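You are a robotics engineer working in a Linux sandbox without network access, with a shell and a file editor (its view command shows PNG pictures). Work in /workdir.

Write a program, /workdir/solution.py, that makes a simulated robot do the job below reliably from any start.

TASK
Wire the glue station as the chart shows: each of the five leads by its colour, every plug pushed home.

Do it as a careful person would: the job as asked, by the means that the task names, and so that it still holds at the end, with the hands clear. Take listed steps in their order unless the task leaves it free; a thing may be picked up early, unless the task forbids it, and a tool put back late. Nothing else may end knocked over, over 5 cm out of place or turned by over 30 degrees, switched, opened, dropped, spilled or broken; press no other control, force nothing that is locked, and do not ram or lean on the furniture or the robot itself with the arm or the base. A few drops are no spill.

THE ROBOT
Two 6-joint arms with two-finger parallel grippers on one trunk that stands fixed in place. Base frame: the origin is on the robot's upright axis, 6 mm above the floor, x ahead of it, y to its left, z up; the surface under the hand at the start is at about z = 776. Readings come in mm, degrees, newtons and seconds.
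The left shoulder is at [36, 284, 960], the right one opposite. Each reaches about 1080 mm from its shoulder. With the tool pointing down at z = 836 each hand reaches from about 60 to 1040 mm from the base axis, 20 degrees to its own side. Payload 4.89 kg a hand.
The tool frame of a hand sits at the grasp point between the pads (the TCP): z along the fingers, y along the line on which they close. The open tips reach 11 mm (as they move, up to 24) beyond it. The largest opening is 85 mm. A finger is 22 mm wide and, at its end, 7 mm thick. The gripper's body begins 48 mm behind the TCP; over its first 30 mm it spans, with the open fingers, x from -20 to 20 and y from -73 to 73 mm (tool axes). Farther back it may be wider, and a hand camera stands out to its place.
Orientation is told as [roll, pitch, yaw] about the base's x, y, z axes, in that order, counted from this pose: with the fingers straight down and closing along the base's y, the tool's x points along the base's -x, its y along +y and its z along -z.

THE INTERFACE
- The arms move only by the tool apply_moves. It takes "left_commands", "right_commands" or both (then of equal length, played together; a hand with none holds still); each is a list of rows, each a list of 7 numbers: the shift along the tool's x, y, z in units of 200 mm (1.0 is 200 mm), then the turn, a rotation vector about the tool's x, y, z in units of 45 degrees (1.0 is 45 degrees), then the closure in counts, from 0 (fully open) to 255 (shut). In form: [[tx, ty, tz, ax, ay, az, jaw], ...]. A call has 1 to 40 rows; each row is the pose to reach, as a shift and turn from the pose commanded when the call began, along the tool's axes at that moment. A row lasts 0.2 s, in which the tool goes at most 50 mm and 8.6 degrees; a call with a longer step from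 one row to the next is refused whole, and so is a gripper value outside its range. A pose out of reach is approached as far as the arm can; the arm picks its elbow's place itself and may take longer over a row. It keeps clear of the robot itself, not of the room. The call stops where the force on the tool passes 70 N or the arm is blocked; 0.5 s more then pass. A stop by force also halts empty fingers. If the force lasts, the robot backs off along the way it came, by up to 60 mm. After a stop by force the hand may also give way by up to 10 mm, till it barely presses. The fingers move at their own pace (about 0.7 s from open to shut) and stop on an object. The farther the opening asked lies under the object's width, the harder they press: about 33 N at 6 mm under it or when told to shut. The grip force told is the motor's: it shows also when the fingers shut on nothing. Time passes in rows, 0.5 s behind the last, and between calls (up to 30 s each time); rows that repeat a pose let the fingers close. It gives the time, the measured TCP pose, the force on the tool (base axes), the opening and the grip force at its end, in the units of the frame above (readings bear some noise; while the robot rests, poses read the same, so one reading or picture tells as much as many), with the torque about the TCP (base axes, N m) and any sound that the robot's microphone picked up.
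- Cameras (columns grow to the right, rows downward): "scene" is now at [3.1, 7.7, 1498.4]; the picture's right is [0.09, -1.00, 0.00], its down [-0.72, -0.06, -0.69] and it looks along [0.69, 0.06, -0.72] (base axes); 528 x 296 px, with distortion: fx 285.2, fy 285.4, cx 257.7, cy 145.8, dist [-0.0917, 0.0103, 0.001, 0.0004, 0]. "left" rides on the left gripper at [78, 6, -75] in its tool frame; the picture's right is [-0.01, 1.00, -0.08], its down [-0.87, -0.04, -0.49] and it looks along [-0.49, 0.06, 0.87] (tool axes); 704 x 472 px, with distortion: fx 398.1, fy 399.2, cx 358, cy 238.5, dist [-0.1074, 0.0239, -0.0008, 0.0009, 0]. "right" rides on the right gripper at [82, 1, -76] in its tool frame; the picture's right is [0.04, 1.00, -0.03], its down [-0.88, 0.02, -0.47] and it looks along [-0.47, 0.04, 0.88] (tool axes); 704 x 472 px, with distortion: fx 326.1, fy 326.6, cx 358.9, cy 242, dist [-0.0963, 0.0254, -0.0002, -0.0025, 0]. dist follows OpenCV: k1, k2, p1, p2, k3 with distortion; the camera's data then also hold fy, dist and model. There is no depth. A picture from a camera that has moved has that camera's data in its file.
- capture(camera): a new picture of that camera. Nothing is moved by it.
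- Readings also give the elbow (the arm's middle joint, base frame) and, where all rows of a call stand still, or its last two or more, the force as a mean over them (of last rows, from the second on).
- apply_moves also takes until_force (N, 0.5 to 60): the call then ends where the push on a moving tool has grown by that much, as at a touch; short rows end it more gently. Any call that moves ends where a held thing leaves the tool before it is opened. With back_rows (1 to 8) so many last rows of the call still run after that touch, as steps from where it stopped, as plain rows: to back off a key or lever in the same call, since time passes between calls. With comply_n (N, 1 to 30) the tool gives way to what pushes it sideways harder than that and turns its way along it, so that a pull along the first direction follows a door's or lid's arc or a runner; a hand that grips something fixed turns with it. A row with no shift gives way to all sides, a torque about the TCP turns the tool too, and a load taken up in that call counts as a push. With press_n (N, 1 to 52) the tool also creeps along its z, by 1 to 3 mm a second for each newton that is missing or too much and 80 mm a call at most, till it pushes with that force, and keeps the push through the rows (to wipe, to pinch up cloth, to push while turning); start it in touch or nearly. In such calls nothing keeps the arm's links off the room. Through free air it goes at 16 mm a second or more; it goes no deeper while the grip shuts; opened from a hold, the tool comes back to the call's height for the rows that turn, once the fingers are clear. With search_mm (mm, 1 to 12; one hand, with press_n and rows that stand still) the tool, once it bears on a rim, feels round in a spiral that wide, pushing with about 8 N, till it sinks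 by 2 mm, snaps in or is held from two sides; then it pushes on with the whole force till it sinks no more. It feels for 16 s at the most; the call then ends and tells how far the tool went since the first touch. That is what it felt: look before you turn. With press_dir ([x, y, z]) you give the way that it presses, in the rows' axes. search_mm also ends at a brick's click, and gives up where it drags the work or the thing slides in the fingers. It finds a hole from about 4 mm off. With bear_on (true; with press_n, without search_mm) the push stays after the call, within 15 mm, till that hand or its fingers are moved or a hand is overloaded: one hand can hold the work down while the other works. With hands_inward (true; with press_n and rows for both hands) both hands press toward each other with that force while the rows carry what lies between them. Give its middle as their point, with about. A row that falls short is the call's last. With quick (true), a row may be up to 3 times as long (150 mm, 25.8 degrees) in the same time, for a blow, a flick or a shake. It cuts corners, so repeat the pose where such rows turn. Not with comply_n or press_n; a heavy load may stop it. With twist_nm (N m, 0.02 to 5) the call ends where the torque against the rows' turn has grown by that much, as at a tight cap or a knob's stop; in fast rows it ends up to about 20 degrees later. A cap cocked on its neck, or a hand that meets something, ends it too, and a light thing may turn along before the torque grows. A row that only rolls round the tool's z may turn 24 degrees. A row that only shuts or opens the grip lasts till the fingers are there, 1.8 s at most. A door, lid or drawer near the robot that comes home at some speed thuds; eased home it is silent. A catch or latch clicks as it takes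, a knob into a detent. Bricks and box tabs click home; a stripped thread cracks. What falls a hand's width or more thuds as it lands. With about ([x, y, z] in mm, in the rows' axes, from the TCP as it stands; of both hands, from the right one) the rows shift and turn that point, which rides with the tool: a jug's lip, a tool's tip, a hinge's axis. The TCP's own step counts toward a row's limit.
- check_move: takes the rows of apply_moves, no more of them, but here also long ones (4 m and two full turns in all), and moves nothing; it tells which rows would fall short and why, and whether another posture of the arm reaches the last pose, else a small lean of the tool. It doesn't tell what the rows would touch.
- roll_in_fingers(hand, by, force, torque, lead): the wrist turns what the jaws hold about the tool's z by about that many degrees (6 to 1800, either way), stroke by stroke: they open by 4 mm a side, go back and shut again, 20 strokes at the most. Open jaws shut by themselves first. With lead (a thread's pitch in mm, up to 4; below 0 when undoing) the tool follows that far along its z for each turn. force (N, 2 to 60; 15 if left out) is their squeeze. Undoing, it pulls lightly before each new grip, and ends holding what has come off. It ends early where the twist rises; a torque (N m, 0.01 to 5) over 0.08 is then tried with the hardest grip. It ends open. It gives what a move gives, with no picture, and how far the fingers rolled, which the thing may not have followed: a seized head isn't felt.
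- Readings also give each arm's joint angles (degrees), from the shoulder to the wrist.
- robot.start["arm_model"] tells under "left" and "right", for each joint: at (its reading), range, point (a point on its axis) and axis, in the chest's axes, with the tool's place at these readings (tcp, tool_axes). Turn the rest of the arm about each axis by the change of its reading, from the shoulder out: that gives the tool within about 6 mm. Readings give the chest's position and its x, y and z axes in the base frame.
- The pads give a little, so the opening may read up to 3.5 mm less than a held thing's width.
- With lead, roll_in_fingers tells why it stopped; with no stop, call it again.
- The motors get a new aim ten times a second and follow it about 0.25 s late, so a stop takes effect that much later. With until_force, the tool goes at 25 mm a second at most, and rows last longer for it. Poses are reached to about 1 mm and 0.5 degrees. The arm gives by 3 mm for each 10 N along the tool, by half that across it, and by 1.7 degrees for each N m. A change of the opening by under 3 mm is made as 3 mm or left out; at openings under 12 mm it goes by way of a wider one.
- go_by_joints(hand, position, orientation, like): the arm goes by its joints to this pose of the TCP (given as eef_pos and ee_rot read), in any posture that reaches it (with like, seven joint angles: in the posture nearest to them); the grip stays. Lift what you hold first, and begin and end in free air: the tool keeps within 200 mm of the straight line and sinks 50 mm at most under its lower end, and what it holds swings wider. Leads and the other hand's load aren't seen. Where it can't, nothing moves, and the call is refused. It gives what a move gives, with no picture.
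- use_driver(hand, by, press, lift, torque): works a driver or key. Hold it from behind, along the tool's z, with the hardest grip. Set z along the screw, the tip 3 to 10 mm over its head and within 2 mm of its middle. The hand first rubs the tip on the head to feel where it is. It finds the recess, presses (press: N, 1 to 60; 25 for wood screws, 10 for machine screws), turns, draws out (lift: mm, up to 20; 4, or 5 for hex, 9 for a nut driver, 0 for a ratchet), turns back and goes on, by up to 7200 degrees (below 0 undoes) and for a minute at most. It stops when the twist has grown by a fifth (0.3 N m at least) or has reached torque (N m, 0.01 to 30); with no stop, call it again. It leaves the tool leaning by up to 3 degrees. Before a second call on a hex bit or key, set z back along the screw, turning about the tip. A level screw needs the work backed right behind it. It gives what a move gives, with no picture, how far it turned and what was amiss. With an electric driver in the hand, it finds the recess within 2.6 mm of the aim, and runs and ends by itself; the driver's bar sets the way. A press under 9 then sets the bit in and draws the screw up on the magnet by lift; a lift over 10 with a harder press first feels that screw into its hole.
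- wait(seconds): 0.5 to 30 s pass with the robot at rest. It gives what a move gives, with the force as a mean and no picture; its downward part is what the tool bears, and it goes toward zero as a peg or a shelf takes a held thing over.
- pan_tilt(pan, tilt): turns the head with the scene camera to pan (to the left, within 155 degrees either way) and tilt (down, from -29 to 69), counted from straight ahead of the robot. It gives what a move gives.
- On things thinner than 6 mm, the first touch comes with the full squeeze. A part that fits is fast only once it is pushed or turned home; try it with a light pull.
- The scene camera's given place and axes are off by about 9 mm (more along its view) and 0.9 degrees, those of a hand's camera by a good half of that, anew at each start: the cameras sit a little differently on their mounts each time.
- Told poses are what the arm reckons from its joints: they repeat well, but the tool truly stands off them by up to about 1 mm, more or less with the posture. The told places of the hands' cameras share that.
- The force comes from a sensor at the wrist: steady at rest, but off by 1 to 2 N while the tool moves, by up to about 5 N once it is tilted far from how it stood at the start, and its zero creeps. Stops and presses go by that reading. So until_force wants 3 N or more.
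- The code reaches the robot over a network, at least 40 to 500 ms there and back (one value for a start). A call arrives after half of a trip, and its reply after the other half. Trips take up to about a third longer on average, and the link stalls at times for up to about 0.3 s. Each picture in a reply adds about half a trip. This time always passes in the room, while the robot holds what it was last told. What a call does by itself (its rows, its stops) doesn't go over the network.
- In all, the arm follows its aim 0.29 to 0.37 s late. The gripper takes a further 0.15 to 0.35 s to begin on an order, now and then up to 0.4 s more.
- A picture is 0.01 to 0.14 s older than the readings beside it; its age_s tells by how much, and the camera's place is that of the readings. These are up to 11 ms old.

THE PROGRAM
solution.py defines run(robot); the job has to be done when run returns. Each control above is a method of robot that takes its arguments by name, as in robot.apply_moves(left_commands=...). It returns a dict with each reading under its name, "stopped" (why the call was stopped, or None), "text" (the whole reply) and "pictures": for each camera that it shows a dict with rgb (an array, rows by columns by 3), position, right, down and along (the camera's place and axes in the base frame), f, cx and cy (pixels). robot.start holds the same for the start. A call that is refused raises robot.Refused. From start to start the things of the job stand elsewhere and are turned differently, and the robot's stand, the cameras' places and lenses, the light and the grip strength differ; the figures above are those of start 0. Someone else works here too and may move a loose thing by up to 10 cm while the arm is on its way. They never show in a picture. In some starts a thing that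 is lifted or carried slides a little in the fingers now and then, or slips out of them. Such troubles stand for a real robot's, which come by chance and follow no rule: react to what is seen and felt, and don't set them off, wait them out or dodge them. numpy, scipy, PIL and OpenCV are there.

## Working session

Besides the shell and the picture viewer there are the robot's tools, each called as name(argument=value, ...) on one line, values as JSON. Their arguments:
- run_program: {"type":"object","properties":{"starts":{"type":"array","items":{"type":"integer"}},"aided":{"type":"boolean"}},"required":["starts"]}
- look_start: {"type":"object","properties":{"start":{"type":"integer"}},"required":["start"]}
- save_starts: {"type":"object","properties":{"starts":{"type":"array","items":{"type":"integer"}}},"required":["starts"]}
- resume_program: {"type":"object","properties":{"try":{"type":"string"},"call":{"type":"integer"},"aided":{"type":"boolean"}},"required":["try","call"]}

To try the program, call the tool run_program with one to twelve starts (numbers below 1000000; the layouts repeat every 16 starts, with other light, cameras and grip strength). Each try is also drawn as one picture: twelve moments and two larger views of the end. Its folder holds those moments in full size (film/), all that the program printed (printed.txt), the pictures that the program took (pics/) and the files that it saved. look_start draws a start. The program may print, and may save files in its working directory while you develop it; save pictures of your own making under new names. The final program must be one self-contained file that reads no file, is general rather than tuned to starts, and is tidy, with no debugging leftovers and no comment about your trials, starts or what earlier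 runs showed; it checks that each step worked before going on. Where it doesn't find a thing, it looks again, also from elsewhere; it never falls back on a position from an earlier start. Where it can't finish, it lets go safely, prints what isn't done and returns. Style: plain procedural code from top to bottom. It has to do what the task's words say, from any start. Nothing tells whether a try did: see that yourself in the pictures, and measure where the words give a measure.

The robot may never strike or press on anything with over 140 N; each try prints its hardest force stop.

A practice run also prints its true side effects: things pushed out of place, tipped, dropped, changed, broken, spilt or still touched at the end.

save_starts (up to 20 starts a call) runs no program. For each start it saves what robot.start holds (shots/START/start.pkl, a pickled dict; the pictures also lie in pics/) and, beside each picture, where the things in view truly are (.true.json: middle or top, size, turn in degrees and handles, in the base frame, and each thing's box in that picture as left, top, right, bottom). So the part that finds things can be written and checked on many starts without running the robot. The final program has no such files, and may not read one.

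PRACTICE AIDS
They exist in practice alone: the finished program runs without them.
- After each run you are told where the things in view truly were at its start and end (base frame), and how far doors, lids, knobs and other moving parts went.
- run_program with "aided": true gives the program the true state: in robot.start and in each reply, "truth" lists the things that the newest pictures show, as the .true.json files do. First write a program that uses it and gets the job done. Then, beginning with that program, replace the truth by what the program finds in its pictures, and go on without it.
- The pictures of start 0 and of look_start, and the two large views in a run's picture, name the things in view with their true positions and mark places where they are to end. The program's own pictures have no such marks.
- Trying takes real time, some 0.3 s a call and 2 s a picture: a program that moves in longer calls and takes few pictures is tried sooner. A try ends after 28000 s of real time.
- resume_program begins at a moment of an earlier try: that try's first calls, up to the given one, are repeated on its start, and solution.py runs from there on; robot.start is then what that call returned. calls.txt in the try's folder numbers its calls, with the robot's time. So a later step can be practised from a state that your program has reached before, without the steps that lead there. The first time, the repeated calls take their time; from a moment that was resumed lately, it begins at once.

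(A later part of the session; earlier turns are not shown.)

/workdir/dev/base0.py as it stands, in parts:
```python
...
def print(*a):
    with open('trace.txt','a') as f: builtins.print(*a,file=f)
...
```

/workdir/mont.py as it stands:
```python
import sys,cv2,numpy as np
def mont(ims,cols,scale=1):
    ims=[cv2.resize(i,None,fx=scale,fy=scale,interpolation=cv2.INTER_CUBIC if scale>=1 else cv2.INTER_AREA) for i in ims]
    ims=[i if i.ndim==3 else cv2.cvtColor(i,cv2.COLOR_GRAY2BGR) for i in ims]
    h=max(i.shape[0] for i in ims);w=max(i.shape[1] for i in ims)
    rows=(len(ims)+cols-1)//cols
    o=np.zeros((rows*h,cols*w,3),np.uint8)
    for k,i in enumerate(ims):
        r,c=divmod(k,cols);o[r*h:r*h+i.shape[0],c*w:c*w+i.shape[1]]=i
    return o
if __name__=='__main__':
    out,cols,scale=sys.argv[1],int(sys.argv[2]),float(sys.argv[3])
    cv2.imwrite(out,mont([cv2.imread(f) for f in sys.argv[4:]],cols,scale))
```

run_program(starts=[77,78,79,80,81,82,83,84,85,86,87,88], aided=false)

```text
start 77: the program ran to its end; ended at 1222 s after 522 calls; force stops 0; side effects: none; picture: runs/032_start77/film.png
truly, at the start (base frame, mm): black lead middle [599.0, 281.0, 769.0]; black plug middle [584.0, 120.0, 773.0], turned -51.0 degrees; black plug middle [714.0, 142.0, 773.0], turned -172.0 degrees; yellow lead middle [807.0, -271.0, 770.0]; yellow plug middle [714.0, -192.0, 773.0], turned -96.0 degrees; yellow plug middle [751.0, -107.0, 773.0], turned -136.0 degrees; red lead middle [784.0, 310.0, 769.0]; red plug middle [796.0, 156.0, 773.0], turned 160.0 degrees; red plug middle [816.0, 149.0, 773.0], turned -44.0 degrees; blue lead middle [649.0, -186.0, 770.0]; blue plug middle [620.0, -15.0, 773.0], turned -179.0 degrees; blue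 plug middle [662.0, -14.0, 773.0], turned -95.0 degrees; green lead middle [598.0, -314.0, 769.0]; green plug middle [587.0, -152.0, 773.0], turned 91.0 degrees; green plug middle [642.0, -157.0, 773.0], turned 74.0 degrees
truly, at the end (base frame, mm): black lead middle [734.0, 214.0, 782.0]; black plug middle [856.0, 46.0, 806.0], turned 73.0 degrees; black plug middle [873.0, 382.0, 805.0], turned 143.0 degrees; yellow lead middle [719.0, 185.0, 787.0]; yellow plug middle [859.0, 89.0, 806.0], turned 87.0 degrees; yellow plug middle [867.0, 226.0, 805.0], turned -67.0 degrees; red lead middle [705.0, -131.0, 784.0]; red plug middle [853.0, -211.0, 806.0], turned 165.0 degrees; red plug middle [861.0, -84.0, 806.0], turned -94.0 degrees; blue lead middle [751.0, -207.0, 788.0]; blue plug middle [865.0, 2.0, 806.0], turned 79.0 degrees; green lead middle [727.0, -239.0, 781.0]; green plug middle [850.0, -40.0, 806.0], turned 72.0 degrees; green plug middle [830.0, -449.0, 805.0], turned 9.0 degrees

start 78: the program ran to its end; ended at 1249 s after 485 calls; force stops 0; side effects: none; picture: runs/032_start78/film.png
truly, at the start (base frame, mm): black lead middle [550.0, 153.0, 773.0]; black plug middle [539.0, -15.0, 777.0], turned 10.0 degrees; black plug middle [613.0, 18.0, 777.0], turned -25.0 degrees; yellow lead middle [727.0, -307.0, 774.0]; yellow plug middle [700.0, -159.0, 777.0], turned -138.0 degrees; yellow plug middle [780.0, -144.0, 777.0], turned 172.0 degrees; red lead middle [654.0, 327.0, 773.0]; red plug middle [735.0, 148.0, 777.0], turned 102.0 degrees; red plug middle [753.0, 232.0, 777.0], turned -2.0 degrees; blue lead middle [687.0, -146.0, 774.0]; blue plug middle [665.0, 17.0, 777.0], turned -23.0 degrees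; blue plug middle [768.0, -1.0, 777.0], turned -52.0 degrees; green lead middle [658.0, -286.0, 776.0]; green plug middle [597.0, -123.0, 777.0], turned 26.0 degrees; green plug middle [620.0, -153.0, 777.0], turned 12.0 degrees
truly, at the end (base frame, mm): black lead middle [680.0, 183.0, 787.0]; black plug middle [822.0, 27.0, 809.0], turned 138.0 degrees; black plug middle [798.0, 366.0, 809.0], turned -128.0 degrees; yellow lead middle [673.0, 129.0, 787.0]; yellow plug middle [820.0, 70.0, 809.0], turned -85.0 degrees; yellow plug middle [812.0, 209.0, 809.0], turned 47.0 degrees; red lead middle [688.0, -163.0, 786.0]; red plug middle [841.0, -101.0, 809.0], turned -108.0 degrees; red plug middle [850.0, -230.0, 809.0], turned 149.0 degrees; blue lead middle [761.0, -225.0, 786.0]; blue plug middle [835.0, -16.0, 809.0], turned -22.0 degrees; blue plug middle [858.0, -351.0, 810.0], turned 95.0 degrees; green lead middle [741.0, -291.0, 789.0]; green plug middle [828.0, -59.0, 809.0], turned 10.0 degrees; green plug middle [857.0, -472.0, 810.0], turned 157.0 degrees
Warning at 365 s: heard: thud

start 79: the program ran to its end; ended at 1659 s after 755 calls; force stops 0; side effects: none; picture: runs/032_start79/film.png
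truly, at the start (base frame, mm): black lead middle [533.0, 187.0, 787.0]; black plug middle [634.0, 41.0, 791.0], turned 161.0 degrees; black plug middle [651.0, 96.0, 791.0], turned 40.0 degrees; yellow lead middle [671.0, -296.0, 787.0]; yellow plug middle [716.0, -145.0, 791.0], turned -161.0 degrees; yellow plug middle [759.0, -158.0, 791.0], turned 148.0 degrees; red lead middle [709.0, 214.0, 787.0]; red plug middle [712.0, 74.0, 791.0], turned -155.0 degrees; red plug middle [788.0, 51.0, 791.0], turned -32.0 degrees; blue lead middle [501.0, -304.0, 788.0]; blue plug middle [588.0, -147.0, 791.0], turned -29.0 degrees; blue plug middle [619.0, -177.0, 791.0], turned -51.0 degrees; green lead middle [406.0, -409.0, 774.0]; green plug middle [473.0, -260.0, 791.0], turned -41.0 degrees; green plug middle [509.0, -285.0, 791.0], turned -33.0 degrees
truly, at the end (base frame, mm): black lead middle [661.0, 138.0, 801.0]; black plug middle [783.0, -41.0, 825.0], turned 91.0 degrees; black plug middle [807.0, 304.0, 824.0], turned -161.0 degrees; yellow lead middle [713.0, -27.0, 824.0]; yellow plug middle [798.0, 144.0, 825.0], turned 92.0 degrees; yellow plug middle [789.0, 2.0, 825.0], turned 87.0 degrees; red lead middle [657.0, -264.0, 810.0]; red plug middle [786.0, -175.0, 825.0], turned -94.0 degrees; red plug middle [778.0, -305.0, 825.0], turned -91.0 degrees; blue lead middle [635.0, -248.0, 797.0]; blue plug middle [791.0, -86.0, 824.0], turned 56.0 degrees; blue plug middle [768.0, -428.0, 825.0], turned 48.0 degrees; green lead middle [649.0, -331.0, 799.0]; green plug middle [778.0, -130.0, 824.0], turned -5.0 degrees; green plug middle [750.0, -549.0, 824.0], turned -93.0 degrees
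truly, parts that move: bench cleaner bottle trigger turns from 0 (shut) to 20 (open) degrees: -0 at the start, -0 to -0 on the way, -0 at the end

start 80: the program ran to its end; ended at 1208 s after 537 calls; force stops 0; side effects: none; picture: runs/032_start80/film.png
truly, at the start (base frame, mm): black lead middle [600.0, 356.0, 779.0]; black plug middle [630.0, 210.0, 782.0], turned -16.0 degrees; black plug middle [693.0, 215.0, 782.0], turned 109.0 degrees; yellow lead middle [779.0, -284.0, 779.0]; yellow plug middle [750.0, -138.0, 782.0], turned 44.0 degrees; yellow plug middle [787.0, -118.0, 782.0], turned 26.0 degrees; red lead middle [604.0, 164.0, 779.0]; red plug middle [638.0, -11.0, 782.0], turned 2.0 degrees; red plug middle [701.0, 27.0, 782.0], turned -14.0 degrees; blue lead middle [613.0, -286.0, 779.0]; blue plug middle [613.0, -106.0, 782.0], turned -165.0 degrees; blue plug middle [644.0, -133.0, 782.0], turned -68.0 degrees; green lead middle [523.0, -126.0, 779.0]; green plug middle [497.0, 34.0, 782.0], turned 126.0 degrees; green plug middle [534.0, 34.0, 782.0], turned -6.0 degrees
truly, at the end (base frame, mm): black lead middle [691.0, 213.0, 792.0]; black plug middle [811.0, 39.0, 816.0], turned 109.0 degrees; black plug middle [835.0, 379.0, 816.0], turned 133.0 degrees; yellow lead middle [678.0, 187.0, 789.0]; yellow plug middle [826.0, 221.0, 816.0], turned 76.0 degrees; yellow plug middle [817.0, 83.0, 816.0], turned -94.0 degrees; red lead middle [644.0, -128.0, 793.0]; red plug middle [804.0, -223.0, 816.0], turned 81.0 degrees; red plug middle [812.0, -95.0, 816.0], turned 93.0 degrees; blue lead middle [664.0, -166.0, 791.0]; blue plug middle [819.0, -6.0, 816.0], turned -25.0 degrees; blue plug middle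 [796.0, -344.0, 816.0], turned -42.0 degrees; green lead middle [677.0, -249.0, 793.0]; green plug middle [805.0, -50.0, 816.0], turned 67.0 degrees; green plug middle [777.0, -464.0, 816.0], turned -57.0 degrees
truly, parts that move: bench cleaner bottle trigger turns from 0 (shut) to 20 (open) degrees: -0 at the start, -0 to -0 on the way, -0 at the end

start 81: the program ran to its end; ended at 1273 s after 520 calls; force stops 0; side effects: none; picture: runs/032_start81/film.png
truly, at the start (base frame, mm): black lead middle [617.0, 130.0, 700.0]; black plug middle [654.0, -13.0, 704.0], turned -171.0 degrees; black plug middle [670.0, 3.0, 704.0], turned 162.0 degrees; yellow lead middle [794.0, -161.0, 700.0]; yellow plug middle [761.0, -27.0, 704.0], turned -140.0 degrees; yellow plug middle [774.0, -12.0, 704.0], turned 158.0 degrees; red lead middle [619.0, 248.0, 701.0]; red plug middle [715.0, 145.0, 704.0], turned -167.0 degrees; red plug middle [736.0, 139.0, 704.0], turned -50.0 degrees; blue lead middle [629.0, -244.0, 702.0]; blue plug middle [662.0, -121.0, 704.0], turned -20.0 degrees; blue plug middle [705.0, -94.0, 704.0], turned -2.0 degrees; green lead middle [713.0, -344.0, 700.0]; green plug middle [612.0, -271.0, 704.0], turned -3.0 degrees; green plug middle [652.0, -227.0, 704.0], turned -168.0 degrees
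truly, at the end (base frame, mm): black lead middle [745.0, 210.0, 716.0]; black plug middle [827.0, 54.0, 737.0], turned 100.0 degrees; yellow lead middle [684.0, 171.0, 712.0]; yellow plug middle [819.0, 213.0, 737.0], turned -42.0 degrees; yellow plug middle [825.0, 97.0, 737.0], turned 159.0 degrees; red lead middle [697.0, -123.0, 715.0]; red plug middle [850.0, -181.0, 737.0], turned 79.0 degrees; red plug middle [844.0, -75.0, 737.0], turned -100.0 degrees; blue lead middle [716.0, -142.0, 714.0]; blue plug middle [839.0, 12.0, 737.0], turned -44.0 degrees; blue plug middle [856.0, -289.0, 737.0], turned -74.0 degrees; green lead middle [753.0, -219.0, 718.0]; green plug middle [832.0, -32.0, 737.0], turned -103.0 degrees; green plug middle [853.0, -397.0, 737.0], turned -7.0 degrees
truly, parts that move: bench cleaner bottle trigger turns from 0 (shut) to 20 (open) degrees: -0 at the start, -0 to -0 on the way, -0 at the end

start 82: the program ran to its end; ended at 1188 s after 497 calls; force stops 0; side effects: none; picture: runs/032_start82/film.png
truly, at the start (base frame, mm): black lead middle [579.0, 205.0, 706.0]; black plug middle [547.0, 72.0, 710.0], turned -128.0 degrees; black plug middle [659.0, 67.0, 710.0], turned -41.0 degrees; yellow lead middle [748.0, -393.0, 707.0]; yellow plug middle [727.0, -258.0, 710.0], turned 51.0 degrees; yellow plug middle [761.0, -241.0, 710.0], turned 26.0 degrees; red lead middle [723.0, 14.0, 706.0]; red plug middle [706.0, -140.0, 710.0], turned 161.0 degrees; red plug middle [769.0, -137.0, 710.0], turned -57.0 degrees; blue lead middle [692.0, -299.0, 706.0]; blue plug middle [639.0, -149.0, 710.0], turned -97.0 degrees; blue plug middle [676.0, -140.0, 710.0], turned -68.0 degrees; green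 lead middle [482.0, -480.0, 706.0]; green plug middle [470.0, -335.0, 710.0], turned -46.0 degrees; green plug middle [553.0, -346.0, 710.0], turned 168.0 degrees
truly, at the end (base frame, mm): black lead middle [679.0, 40.0, 721.0]; black plug middle [779.0, -122.0, 742.0], turned -108.0 degrees; black plug middle [812.0, 182.0, 742.0], turned -110.0 degrees; yellow lead middle [690.0, -3.0, 730.0]; yellow plug middle [786.0, -81.0, 742.0], turned 83.0 degrees; yellow plug middle [799.0, 40.0, 742.0], turned -72.0 degrees; red lead middle [620.0, -278.0, 722.0]; red plug middle [765.0, -360.0, 742.0], turned -96.0 degrees; red plug middle [777.0, -249.0, 742.0], turned 108.0 degrees; blue lead middle [682.0, -332.0, 723.0]; blue plug middle [786.0, -166.0, 742.0], turned 125.0 degrees; blue plug middle [752.0, -469.0, 742.0], turned -115.0 degrees; green lead middle [647.0, -383.0, 720.0]; green plug middle [771.0, -206.0, 742.0], turned -84.0 degrees; green plug middle [731.0, -577.0, 742.0], turned -17.0 degrees
Warning at 194 s: stopped in row 3 (right hand): the held thing left the tool; the commanded pose is now the measured one

start 83: the program ran to its end; ended at 1190 s after 525 calls; force stops 0; side effects: none; picture: runs/032_start83/film.png
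truly, at the start (base frame, mm): black lead middle [637.0, 69.0, 768.0]; black plug middle [633.0, -97.0, 770.0], turned -129.0 degrees; black plug middle [682.0, -38.0, 770.0], turned 68.0 degrees; yellow lead middle [722.0, -419.0, 768.0]; yellow plug middle [697.0, -227.0, 770.0], turned -91.0 degrees; yellow plug middle [781.0, -312.0, 770.0], turned -153.0 degrees; red lead middle [789.0, 190.0, 767.0]; red plug middle [804.0, 7.0, 770.0], turned -100.0 degrees; red plug middle [827.0, 43.0, 770.0], turned -22.0 degrees; blue lead middle [727.0, -288.0, 767.0]; blue plug middle [777.0, -151.0, 770.0], turned -162.0 degrees; blue plug middle [819.0, -147.0, 770.0], turned 7.0 degrees; green lead middle [509.0, -413.0, 758.0]; green plug middle [558.0, -279.0, 770.0], turned -59.0 degrees; green plug middle [628.0, -297.0, 770.0], turned -59.0 degrees
truly, at the end (base frame, mm): black lead middle [757.0, 70.0, 778.0]; black plug middle [868.0, -98.0, 803.0], turned 110.0 degrees; black plug middle [889.0, 237.0, 802.0], turned 133.0 degrees; yellow lead middle [735.0, 36.0, 784.0]; yellow plug middle [873.0, -56.0, 803.0], turned -93.0 degrees; yellow plug middle [882.0, 82.0, 802.0], turned 75.0 degrees; red lead middle [710.0, -270.0, 779.0]; red plug middle [870.0, -226.0, 803.0], turned -133.0 degrees; red plug middle [864.0, -354.0, 803.0], turned -83.0 degrees; blue lead middle [755.0, -299.0, 777.0]; blue plug middle [857.0, -473.0, 803.0], turned 57.0 degrees; blue plug middle [875.0, -142.0, 802.0], turned 32.0 degrees; green lead middle [738.0, -384.0, 779.0]; green plug middle [863.0, -183.0, 802.0], turned -3.0 degrees; green plug middle [838.0, -592.0, 802.0], turned -93.0 degrees
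truly, parts that move: bench cleaner bottle trigger turns from 0 (shut) to 20 (open) degrees: -0 at the start, -0 to -0 on the way, -0 at the end

start 84: the program ran to its end; ended at 1292 s after 538 calls; force stops 0; side effects: none; picture: runs/032_start84/film.png
truly, at the start (base frame, mm): black lead middle [540.0, 351.0, 793.0]; black plug middle [591.0, 187.0, 799.0], turned -71.0 degrees; black plug middle [605.0, 247.0, 799.0], turned 166.0 degrees; yellow lead middle [827.0, -53.0, 795.0]; yellow plug middle [822.0, 83.0, 799.0], turned -146.0 degrees; yellow plug middle [858.0, 106.0, 799.0], turned 41.0 degrees; red lead middle [682.0, 346.0, 795.0]; red plug middle [755.0, 167.0, 799.0], turned 168.0 degrees; red plug middle [793.0, 237.0, 799.0], turned -79.0 degrees; blue lead middle [697.0, -180.0, 796.0]; blue plug middle [687.0, -5.0, 799.0], turned -2.0 degrees; blue plug middle [730.0, -8.0, 799.0], turned -1.0 degrees; green lead middle [648.0, -166.0, 797.0]; green plug middle [541.0, -50.0, 799.0], turned -151.0 degrees; green plug middle [577.0, -24.0, 799.0], turned 58.0 degrees
truly, at the end (base frame, mm): black lead middle [738.0, 309.0, 809.0]; black plug middle [869.0, 138.0, 834.0], turned 99.0 degrees; black plug middle [871.0, 482.0, 834.0], turned -150.0 degrees; yellow lead middle [729.0, 275.0, 815.0]; yellow plug middle [872.0, 183.0, 834.0], turned -80.0 degrees; yellow plug middle [872.0, 322.0, 834.0], turned -76.0 degrees; red lead middle [712.0, -56.0, 811.0]; red plug middle [879.0, -127.0, 834.0], turned 82.0 degrees; red plug middle [879.0, 1.0, 834.0], turned 138.0 degrees; blue lead middle [748.0, -73.0, 811.0]; blue plug middle [880.0, 92.0, 834.0], turned -58.0 degrees; blue plug middle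 [878.0, -250.0, 834.0], turned 84.0 degrees; green lead middle [789.0, -175.0, 808.0]; green plug middle [868.0, 46.0, 834.0], turned 91.0 degrees
truly, parts that move: bench cleaner bottle trigger turns from 0 (shut) to 20 (open) degrees: -0 at the start, -0 to -0 on the way, -0 at the end

start 85: the program ran to its end; ended at 1195 s after 578 calls; force stops 0; side effects: none; picture: runs/032_start85/film.png
truly, at the start (base frame, mm): black lead middle [619.0, 148.0, 708.0]; black plug middle [514.0, 76.0, 711.0], turned 179.0 degrees; black plug middle [566.0, -12.0, 711.0], turned 9.0 degrees; yellow lead middle [752.0, -288.0, 706.0]; yellow plug middle [736.0, -120.0, 711.0], turned -134.0 degrees; yellow plug middle [730.0, -205.0, 711.0], turned -115.0 degrees; red lead middle [700.0, 174.0, 707.0]; red plug middle [658.0, 35.0, 711.0], turned -142.0 degrees; red plug middle [779.0, 20.0, 711.0], turned -128.0 degrees; blue lead middle [646.0, -256.0, 707.0]; blue plug middle [590.0, -93.0, 711.0], turned -155.0 degrees; blue plug middle [699.0, -105.0, 711.0], turned 0.0 degrees; green lead middle [565.0, -300.0, 707.0]; green plug middle [519.0, -185.0, 711.0], turned -32.0 degrees; green plug middle [545.0, -145.0, 711.0], turned 39.0 degrees; wiring chart middle [1018.0, 161.0, 858.0], turned -86.0 degrees
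truly, at the end (base frame, mm): black lead middle [692.0, 222.0, 728.0]; black plug middle [778.0, 76.0, 746.0], turned -54.0 degrees; black plug middle [754.0, 381.0, 746.0], turned 55.0 degrees; yellow lead middle [647.0, 213.0, 725.0]; yellow plug middle [777.0, 122.0, 746.0], turned -86.0 degrees; yellow plug middle [768.0, 237.0, 745.0], turned 106.0 degrees; red lead middle [653.0, -101.0, 722.0]; red plug middle [808.0, -166.0, 746.0], turned 69.0 degrees; red plug middle [800.0, -60.0, 746.0], turned -86.0 degrees; blue lead middle [672.0, -133.0, 721.0]; blue plug middle [792.0, 31.0, 746.0], turned 84.0 degrees; blue plug middle [816.0, -277.0, 746.0], turned 88.0 degrees; green lead middle [693.0, -211.0, 722.0]; green plug middle [786.0, -16.0, 745.0], turned 45.0 degrees; green plug middle [815.0, -388.0, 745.0], turned 63.0 degrees
truly, parts that move: bench cleaner bottle trigger turns from 0 (shut) to 20 (open) degrees: -0 at the start, -0 to -0 on the way, -0 at the end

start 86: the program ran to its end; ended at 1325 s after 608 calls; force stops 0; side effects: none; picture: runs/032_start86/film.png
truly, at the start (base frame, mm): black lead middle [513.0, 199.0, 717.0]; black plug middle [526.0, 43.0, 721.0], turned -141.0 degrees; black plug middle [631.0, 104.0, 721.0], turned -4.0 degrees; yellow lead middle [748.0, -139.0, 718.0]; yellow plug middle [753.0, 25.0, 721.0], turned -138.0 degrees; yellow plug middle [760.0, -25.0, 721.0], turned 26.0 degrees; red lead middle [708.0, 229.0, 719.0]; red plug middle [670.0, 62.0, 721.0], turned -132.0 degrees; red plug middle [729.0, 141.0, 721.0], turned 71.0 degrees; blue lead middle [644.0, -121.0, 717.0]; blue plug middle [507.0, -7.0, 721.0], turned -93.0 degrees; blue plug middle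 [634.0, -20.0, 721.0], turned -96.0 degrees; green lead middle [639.0, -288.0, 720.0]; green plug middle [574.0, -201.0, 721.0], turned -7.0 degrees; green plug middle [538.0, -164.0, 722.0], turned -46.0 degrees
truly, at the end (base frame, mm): black lead middle [640.0, 202.0, 731.0]; black plug middle [775.0, 72.0, 755.0], turned -179.0 degrees; black plug middle [741.0, 374.0, 755.0], turned 145.0 degrees; yellow lead middle [626.0, 179.0, 731.0]; yellow plug middle [772.0, 117.0, 756.0], turned -95.0 degrees; yellow plug middle [759.0, 232.0, 755.0], turned -63.0 degrees; red lead middle [656.0, -110.0, 737.0]; red plug middle [812.0, -167.0, 756.0], turned -84.0 degrees; red plug middle [799.0, -62.0, 755.0], turned 114.0 degrees; blue lead middle [687.0, -158.0, 732.0]; blue plug middle [790.0, 28.0, 755.0], turned -3.0 degrees; blue plug middle [824.0, -277.0, 755.0], turned -76.0 degrees; green lead middle [721.0, -212.0, 746.0]; green plug middle [826.0, -388.0, 755.0], turned 76.0 degrees; green plug middle [785.0, -18.0, 755.0], turned 31.0 degrees
truly, parts that move: bench cleaner bottle trigger turns from 0 (shut) to 20 (open) degrees: -0 at the start, -0 to -0 on the way, -0 at the end

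start 87: the program ran to its end; ended at 1758 s after 668 calls; force stops 0; side effects: none; picture: runs/032_start87/film.png
truly, at the start (base frame, mm): black lead middle [687.0, 179.0, 704.0]; black plug middle [576.0, 98.0, 707.0], turned 165.0 degrees; black plug middle [598.0, 60.0, 706.0], turned -150.0 degrees; yellow lead middle [714.0, -371.0, 705.0]; yellow plug middle [773.0, -233.0, 707.0], turned -118.0 degrees; yellow plug middle [807.0, -250.0, 707.0], turned -122.0 degrees; red lead middle [655.0, 92.0, 704.0]; red plug middle [733.0, -46.0, 706.0], turned -141.0 degrees; red plug middle [764.0, -24.0, 706.0], turned -147.0 degrees; blue lead middle [710.0, -219.0, 703.0]; blue plug middle [624.0, -85.0, 706.0], turned -150.0 degrees; blue plug middle [659.0, -68.0, 706.0], turned -154.0 degrees; green lead middle [626.0, -401.0, 704.0]; green plug middle [549.0, -273.0, 706.0], turned 68.0 degrees; green plug middle [584.0, -258.0, 706.0], turned 45.0 degrees
truly, at the end (base frame, mm): black lead middle [781.0, 49.0, 724.0]; black plug middle [834.0, 260.0, 737.0], turned -91.0 degrees; black plug middle [828.0, -48.0, 737.0], turned 40.0 degrees; yellow lead middle [784.0, -46.0, 722.0]; yellow plug middle [833.0, 116.0, 737.0], turned -67.0 degrees; yellow plug middle [830.0, -8.0, 737.0], turned -90.0 degrees; red lead middle [743.0, -164.0, 725.0]; red plug middle [833.0, -285.0, 737.0], turned -92.0 degrees; red plug middle [836.0, -170.0, 737.0], turned -89.0 degrees; blue lead middle [792.0, -227.0, 729.0]; blue plug middle [837.0, -89.0, 737.0], turned 87.0 degrees; blue plug middle [831.0, -395.0, 737.0], turned 89.0 degrees; green lead middle [788.0, -298.0, 725.0]; green plug middle [826.0, -130.0, 737.0], turned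 -89.0 degrees; green plug middle [818.0, -504.0, 737.0], turned -98.0 degrees
Warning at 560 s: heard: thud

start 88: the program ran to its end; ended at 1249 s after 579 calls; force stops 0; side effects: none; picture: runs/032_start88/film.png
truly, at the start (base frame, mm): black lead middle [595.0, 122.0, 795.0]; black plug middle [574.0, -41.0, 799.0], turned -136.0 degrees; black plug middle [663.0, -35.0, 799.0], turned -139.0 degrees; yellow lead middle [801.0, -308.0, 826.0]; yellow plug middle [725.0, -170.0, 799.0], turned 32.0 degrees; yellow plug middle [763.0, -150.0, 799.0], turned 51.0 degrees; red lead middle [740.0, 143.0, 795.0]; red plug middle [715.0, -39.0, 799.0], turned -143.0 degrees; red plug middle [774.0, -16.0, 799.0], turned 143.0 degrees; blue lead middle [680.0, -276.0, 795.0]; blue plug middle [618.0, -108.0, 799.0], turned -60.0 degrees; blue plug middle [659.0, -98.0, 799.0], turned -27.0 degrees; green lead middle [565.0, -292.0, 796.0]; green plug middle [531.0, -138.0, 799.0], turned -52.0 degrees; green plug middle [571.0, -129.0, 799.0], turned 41.0 degrees
truly, at the end (base frame, mm): black lead middle [666.0, 169.0, 829.0]; black plug middle [800.0, 18.0, 835.0], turned -69.0 degrees; black plug middle [781.0, 362.0, 835.0], turned 126.0 degrees; yellow lead middle [653.0, 171.0, 810.0]; yellow plug middle [792.0, 202.0, 835.0], turned 93.0 degrees; yellow plug middle [800.0, 65.0, 835.0], turned 94.0 degrees; red lead middle [658.0, -181.0, 809.0]; red plug middle [819.0, -122.0, 835.0], turned -119.0 degrees; red plug middle [826.0, -247.0, 835.0], turned -32.0 degrees; blue lead middle [720.0, -235.0, 819.0]; blue plug middle [814.0, -28.0, 835.0], turned -99.0 degrees; green lead middle [699.0, -290.0, 809.0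]; green plug middle [805.0, -75.0, 835.0], turned -28.0 degrees; green plug middle [828.0, -493.0, 835.0], turned -8.0 degrees
```

```bash
cd /workdir && md5sum solution.py && cat endv.py && for d in runs/032_*; do echo "== $d"; cat $d/printed.txt; done; python endv.py runs/032_start77 runs/032_start78 runs/032_start79 runs/032_start80 runs/032_start81 runs/032_start82; ls -la v/a.png
```

```text
55b467bb30f08fc00778d6729a76675e  solution.py
import sys,glob,cv2,numpy as np
from mont import mont
ims=[]
for r in sys.argv[1:]:
    fs=sorted(glob.glob(f'runs/{r}/pics/*.png'),key=lambda f:int(f.split('/')[-1].split('_')[0]))[-10:]
    for f in fs:
        im=cv2.imread(f)[::-1,::-1];h,w=im.shape[:2];im=np.ascontiguousarray(im[h//2-90:h//2+110,w//2-75:w//2+75])
        cv2.putText(im,r[-2:]+' '+f.split('/')[-1][:3],(3,192),0,0.5,(255,0,255),1);ims.append(im)
cv2.imwrite('v/a.png',mont(ims,10,1.0))
== runs/032_start77
== runs/032_start78
Warning at 365 s: heard: thud
== runs/032_start79
== runs/032_start80
== runs/032_start81
== runs/032_start82
Warning at 194 s: stopped in row 3 (right hand): the held thing left the tool; the commanded pose is now the measured one
== runs/032_start83
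== runs/032_start84
== runs/032_start85
== runs/032_start86
== runs/032_start87
Warning at 560 s: heard: thud
== runs/032_start88
-rw-r--r-- 1 agent agent 1017146 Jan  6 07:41 v/a.pngTraceback (most recent call last):
  File "/workdir/endv.py", line 9, in <module>
    cv2.imwrite('v/a.png',mont(ims,10,1.0))
                          ~~~~^^^^^^^^^^^^
  File "/workdir/mont.py", line 5, in mont
    h=max(i.shape[0] for i in ims);w=max(i.shape[1] for i in ims)
ValueError: max() iterable argument is empty
```

```bash
cd /workdir && python endv.py 032_start77 032_start78 032_start79 032_start80 032_start81 032_start82 && cp v/a.png v/end_032a.png && python endv.py 032_start83 032_start84 032_start85 032_start86 032_start87 032_start88 && cp v/a.png v/end_032b.png; ls -la v/end_032*
```

```text
-rw-r--r-- 1 agent agent 2595084 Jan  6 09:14 v/end_032a.png
-rw-r--r-- 1 agent agent 2659171 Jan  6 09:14 v/end_032b.png
```

View /workdir/v/end_032a.png

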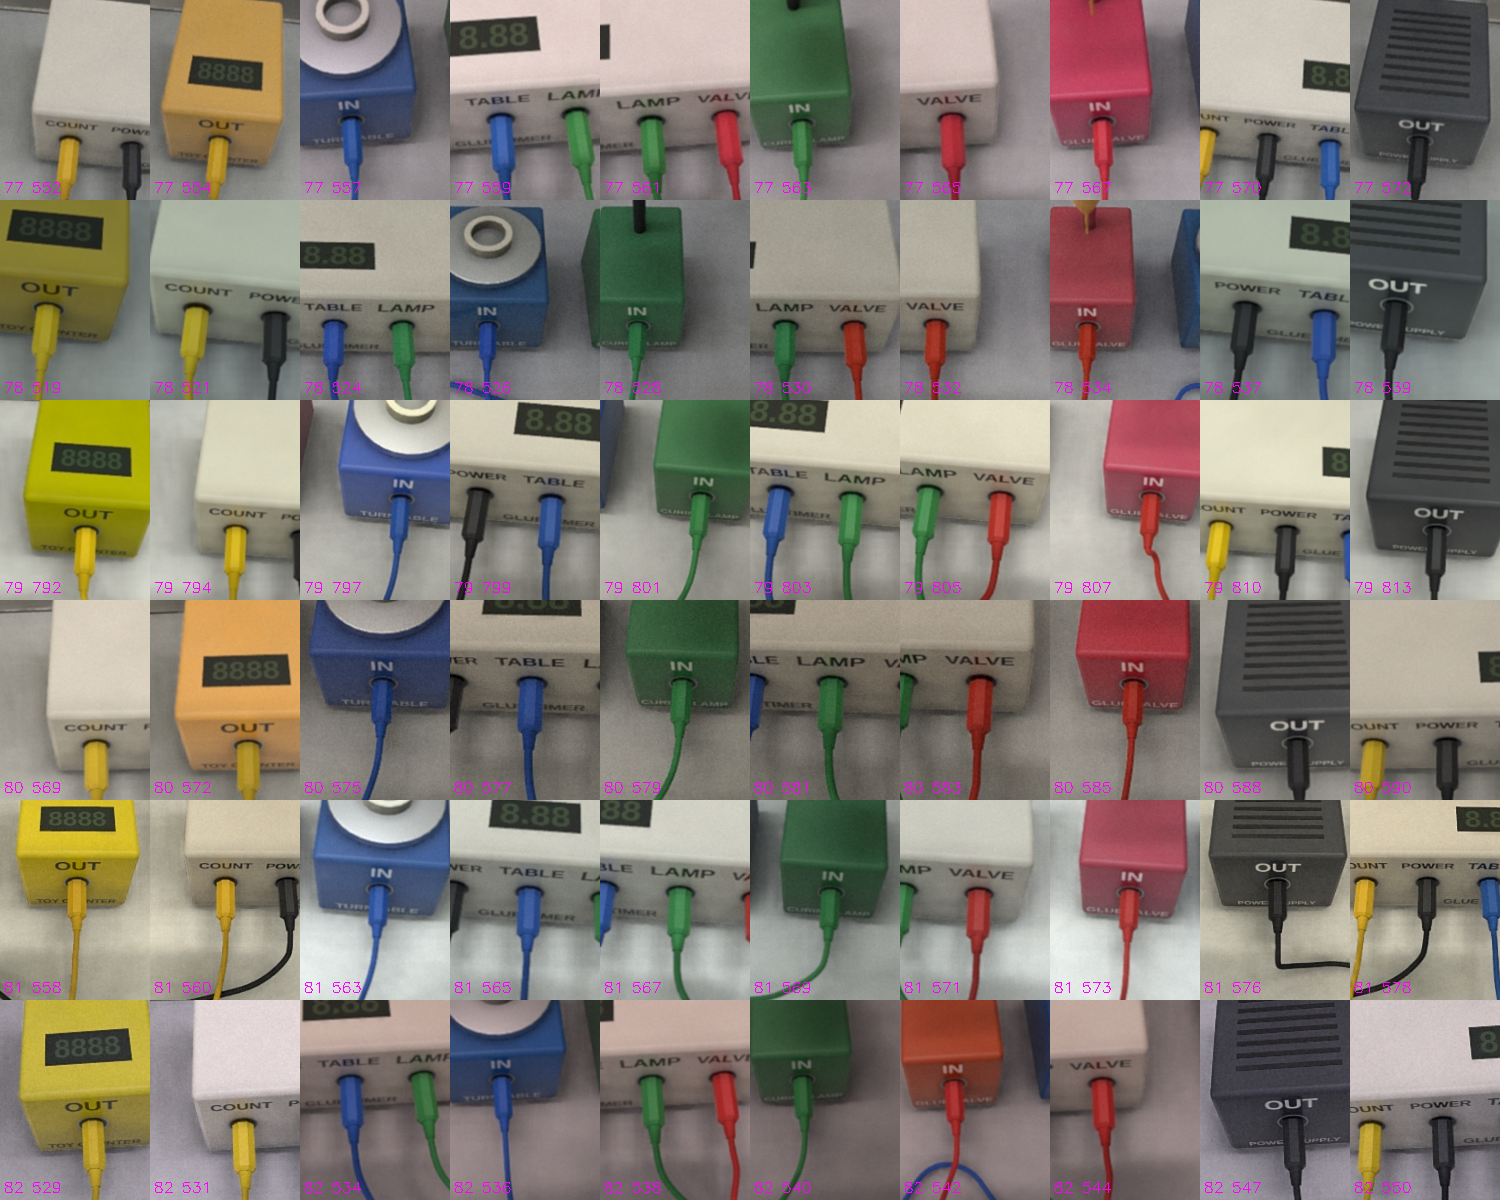

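View /workdir/v/end_032b.png

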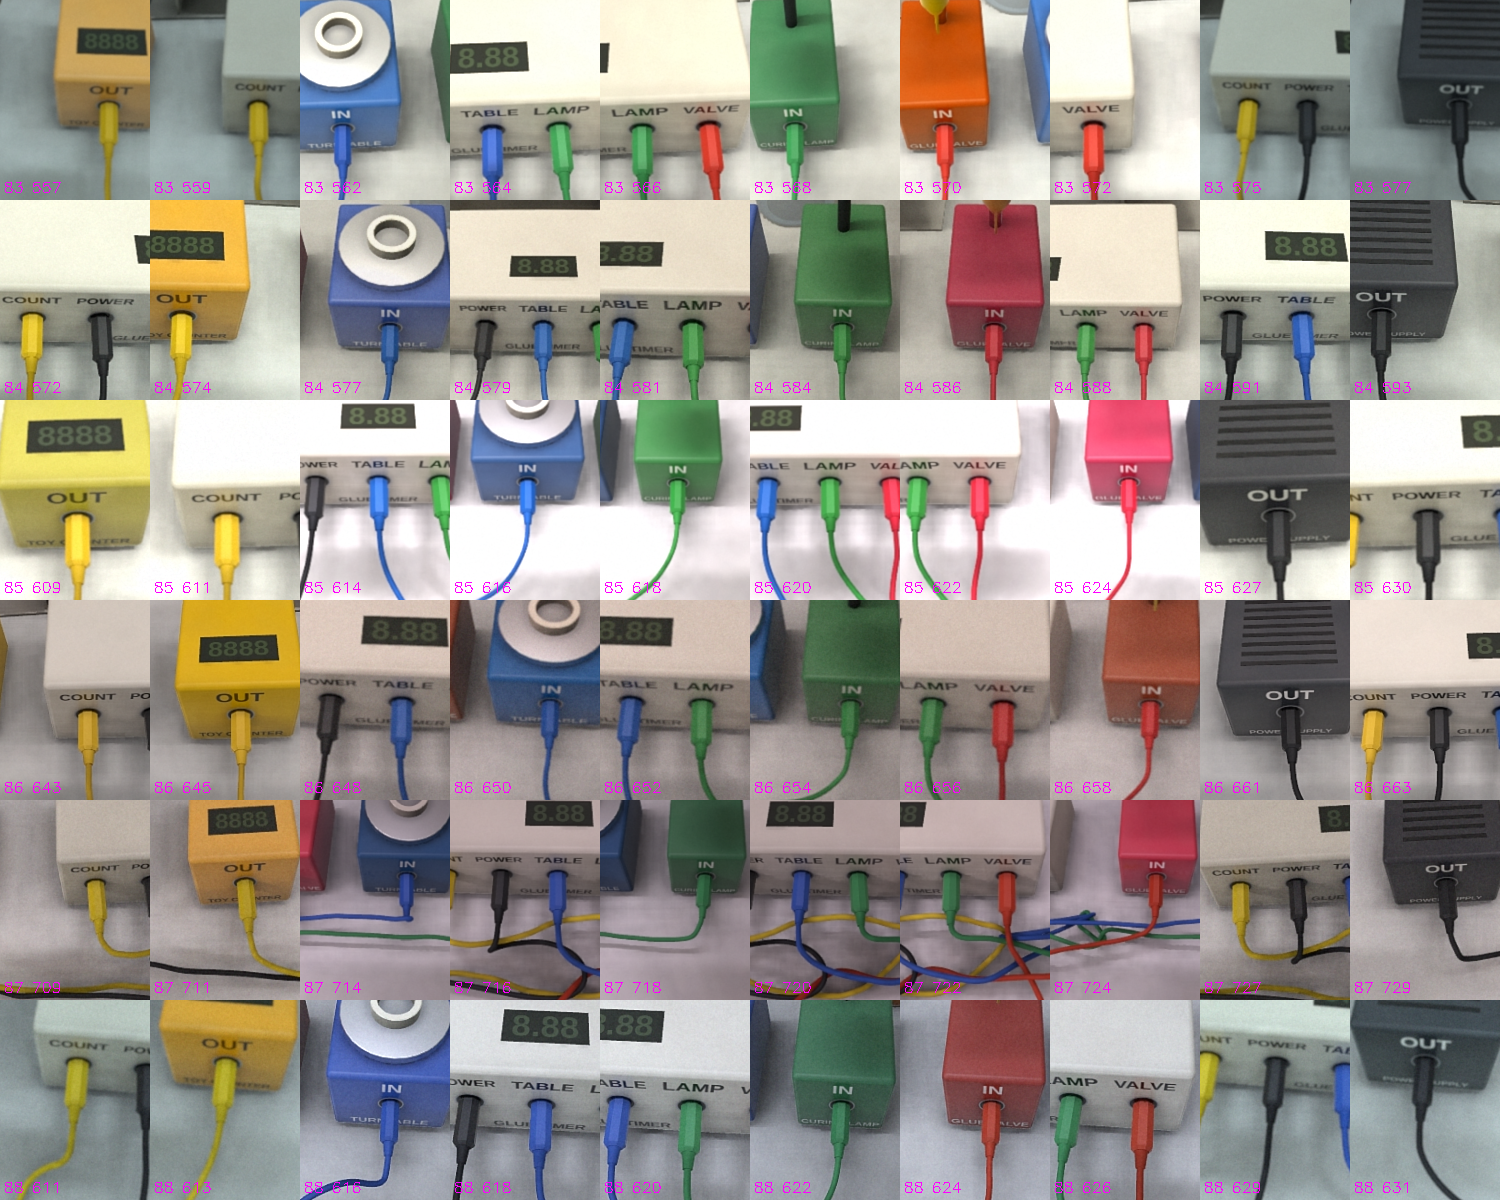

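```bash
cd /workdir && head -5 runs/032_start78/calls.txt; python - <<'E'
import re
for r,t in (('78',365),('82',194),('87',560)):
    print('==',r)
    L=open(f'runs/032_start{r}/calls.txt').read().splitlines()
    for l in L:
        m=re.search(r'([\d.]+) ?s\b',l)
        if m and abs(float(m.group(1))-t)<32: print(l[:200])
E
ls runs/032_start78 runs/032_start78/pics | head -30
```

```text
1 1.8 s apply_moves
2 2.2 s capture
3 5.0 s apply_moves
4 5.4 s capture
5 7.6 s apply_moves
== 78
143 333.3 s apply_moves
144 333.7 s capture
145 337.4 s apply_moves
146 340.9 s apply_moves
147 342.0 s apply_moves
148 343.6 s apply_moves
149 345.2 s apply_moves
150 364.9 s apply_moves
151 365.2 s capture
152 383.5 s apply_moves
== 82
98 164.1 s apply_moves
99 165.2 s apply_moves
100 166.7 s apply_moves
101 168.2 s apply_moves
102 171.7 s apply_moves
103 173.9 s apply_moves
104 177.4 s apply_moves
105 177.6 s capture
106 180.1 s apply_moves
107 180.3 s capture
108 187.8 s apply_moves
109 191.0 s apply_moves
110 192.1 s apply_moves
111 194.1 s apply_moves
112 195.6 s apply_moves
113 199.1 s apply_moves
114 201.4 s apply_moves
115 204.8 s apply_moves
116 205.0 s capture
117 207.4 s apply_moves
118 207.7 s capture
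119 215.1 s apply_moves
120 218.3 s apply_moves
121 219.4 s apply_moves
122 221.3 s apply_moves
== 87
203 531.2 s apply_moves
204 532.3 s apply_moves
205 534.2 s apply_moves
206 535.7 s apply_moves
207 545.5 s apply_moves
208 560.4 s apply_moves
209 582.0 s apply_moves
210 583.3 s apply_moves
211 586.4 s apply_moves
212 587.7 s apply_moves
213 589.0 s apply_moves
214 590.4 s apply_moves
215 591.7 s apply_moves
runs/032_start78:
calls.txt
film
film.png
pics
printed.txt
solution.py

runs/032_start78/pics:
000_left.json
000_left.png
000_right.json
000_right.png
000_scene.json
000_scene.png
002_left.json
002_left.png
005_right.json
005_right.png
007_left.json
007_left.png
010_right.json
010_right.png
014_left.json
014_left.png
016_left.json
016_left.png
019_left.json
019_left.png
021_left.json
```

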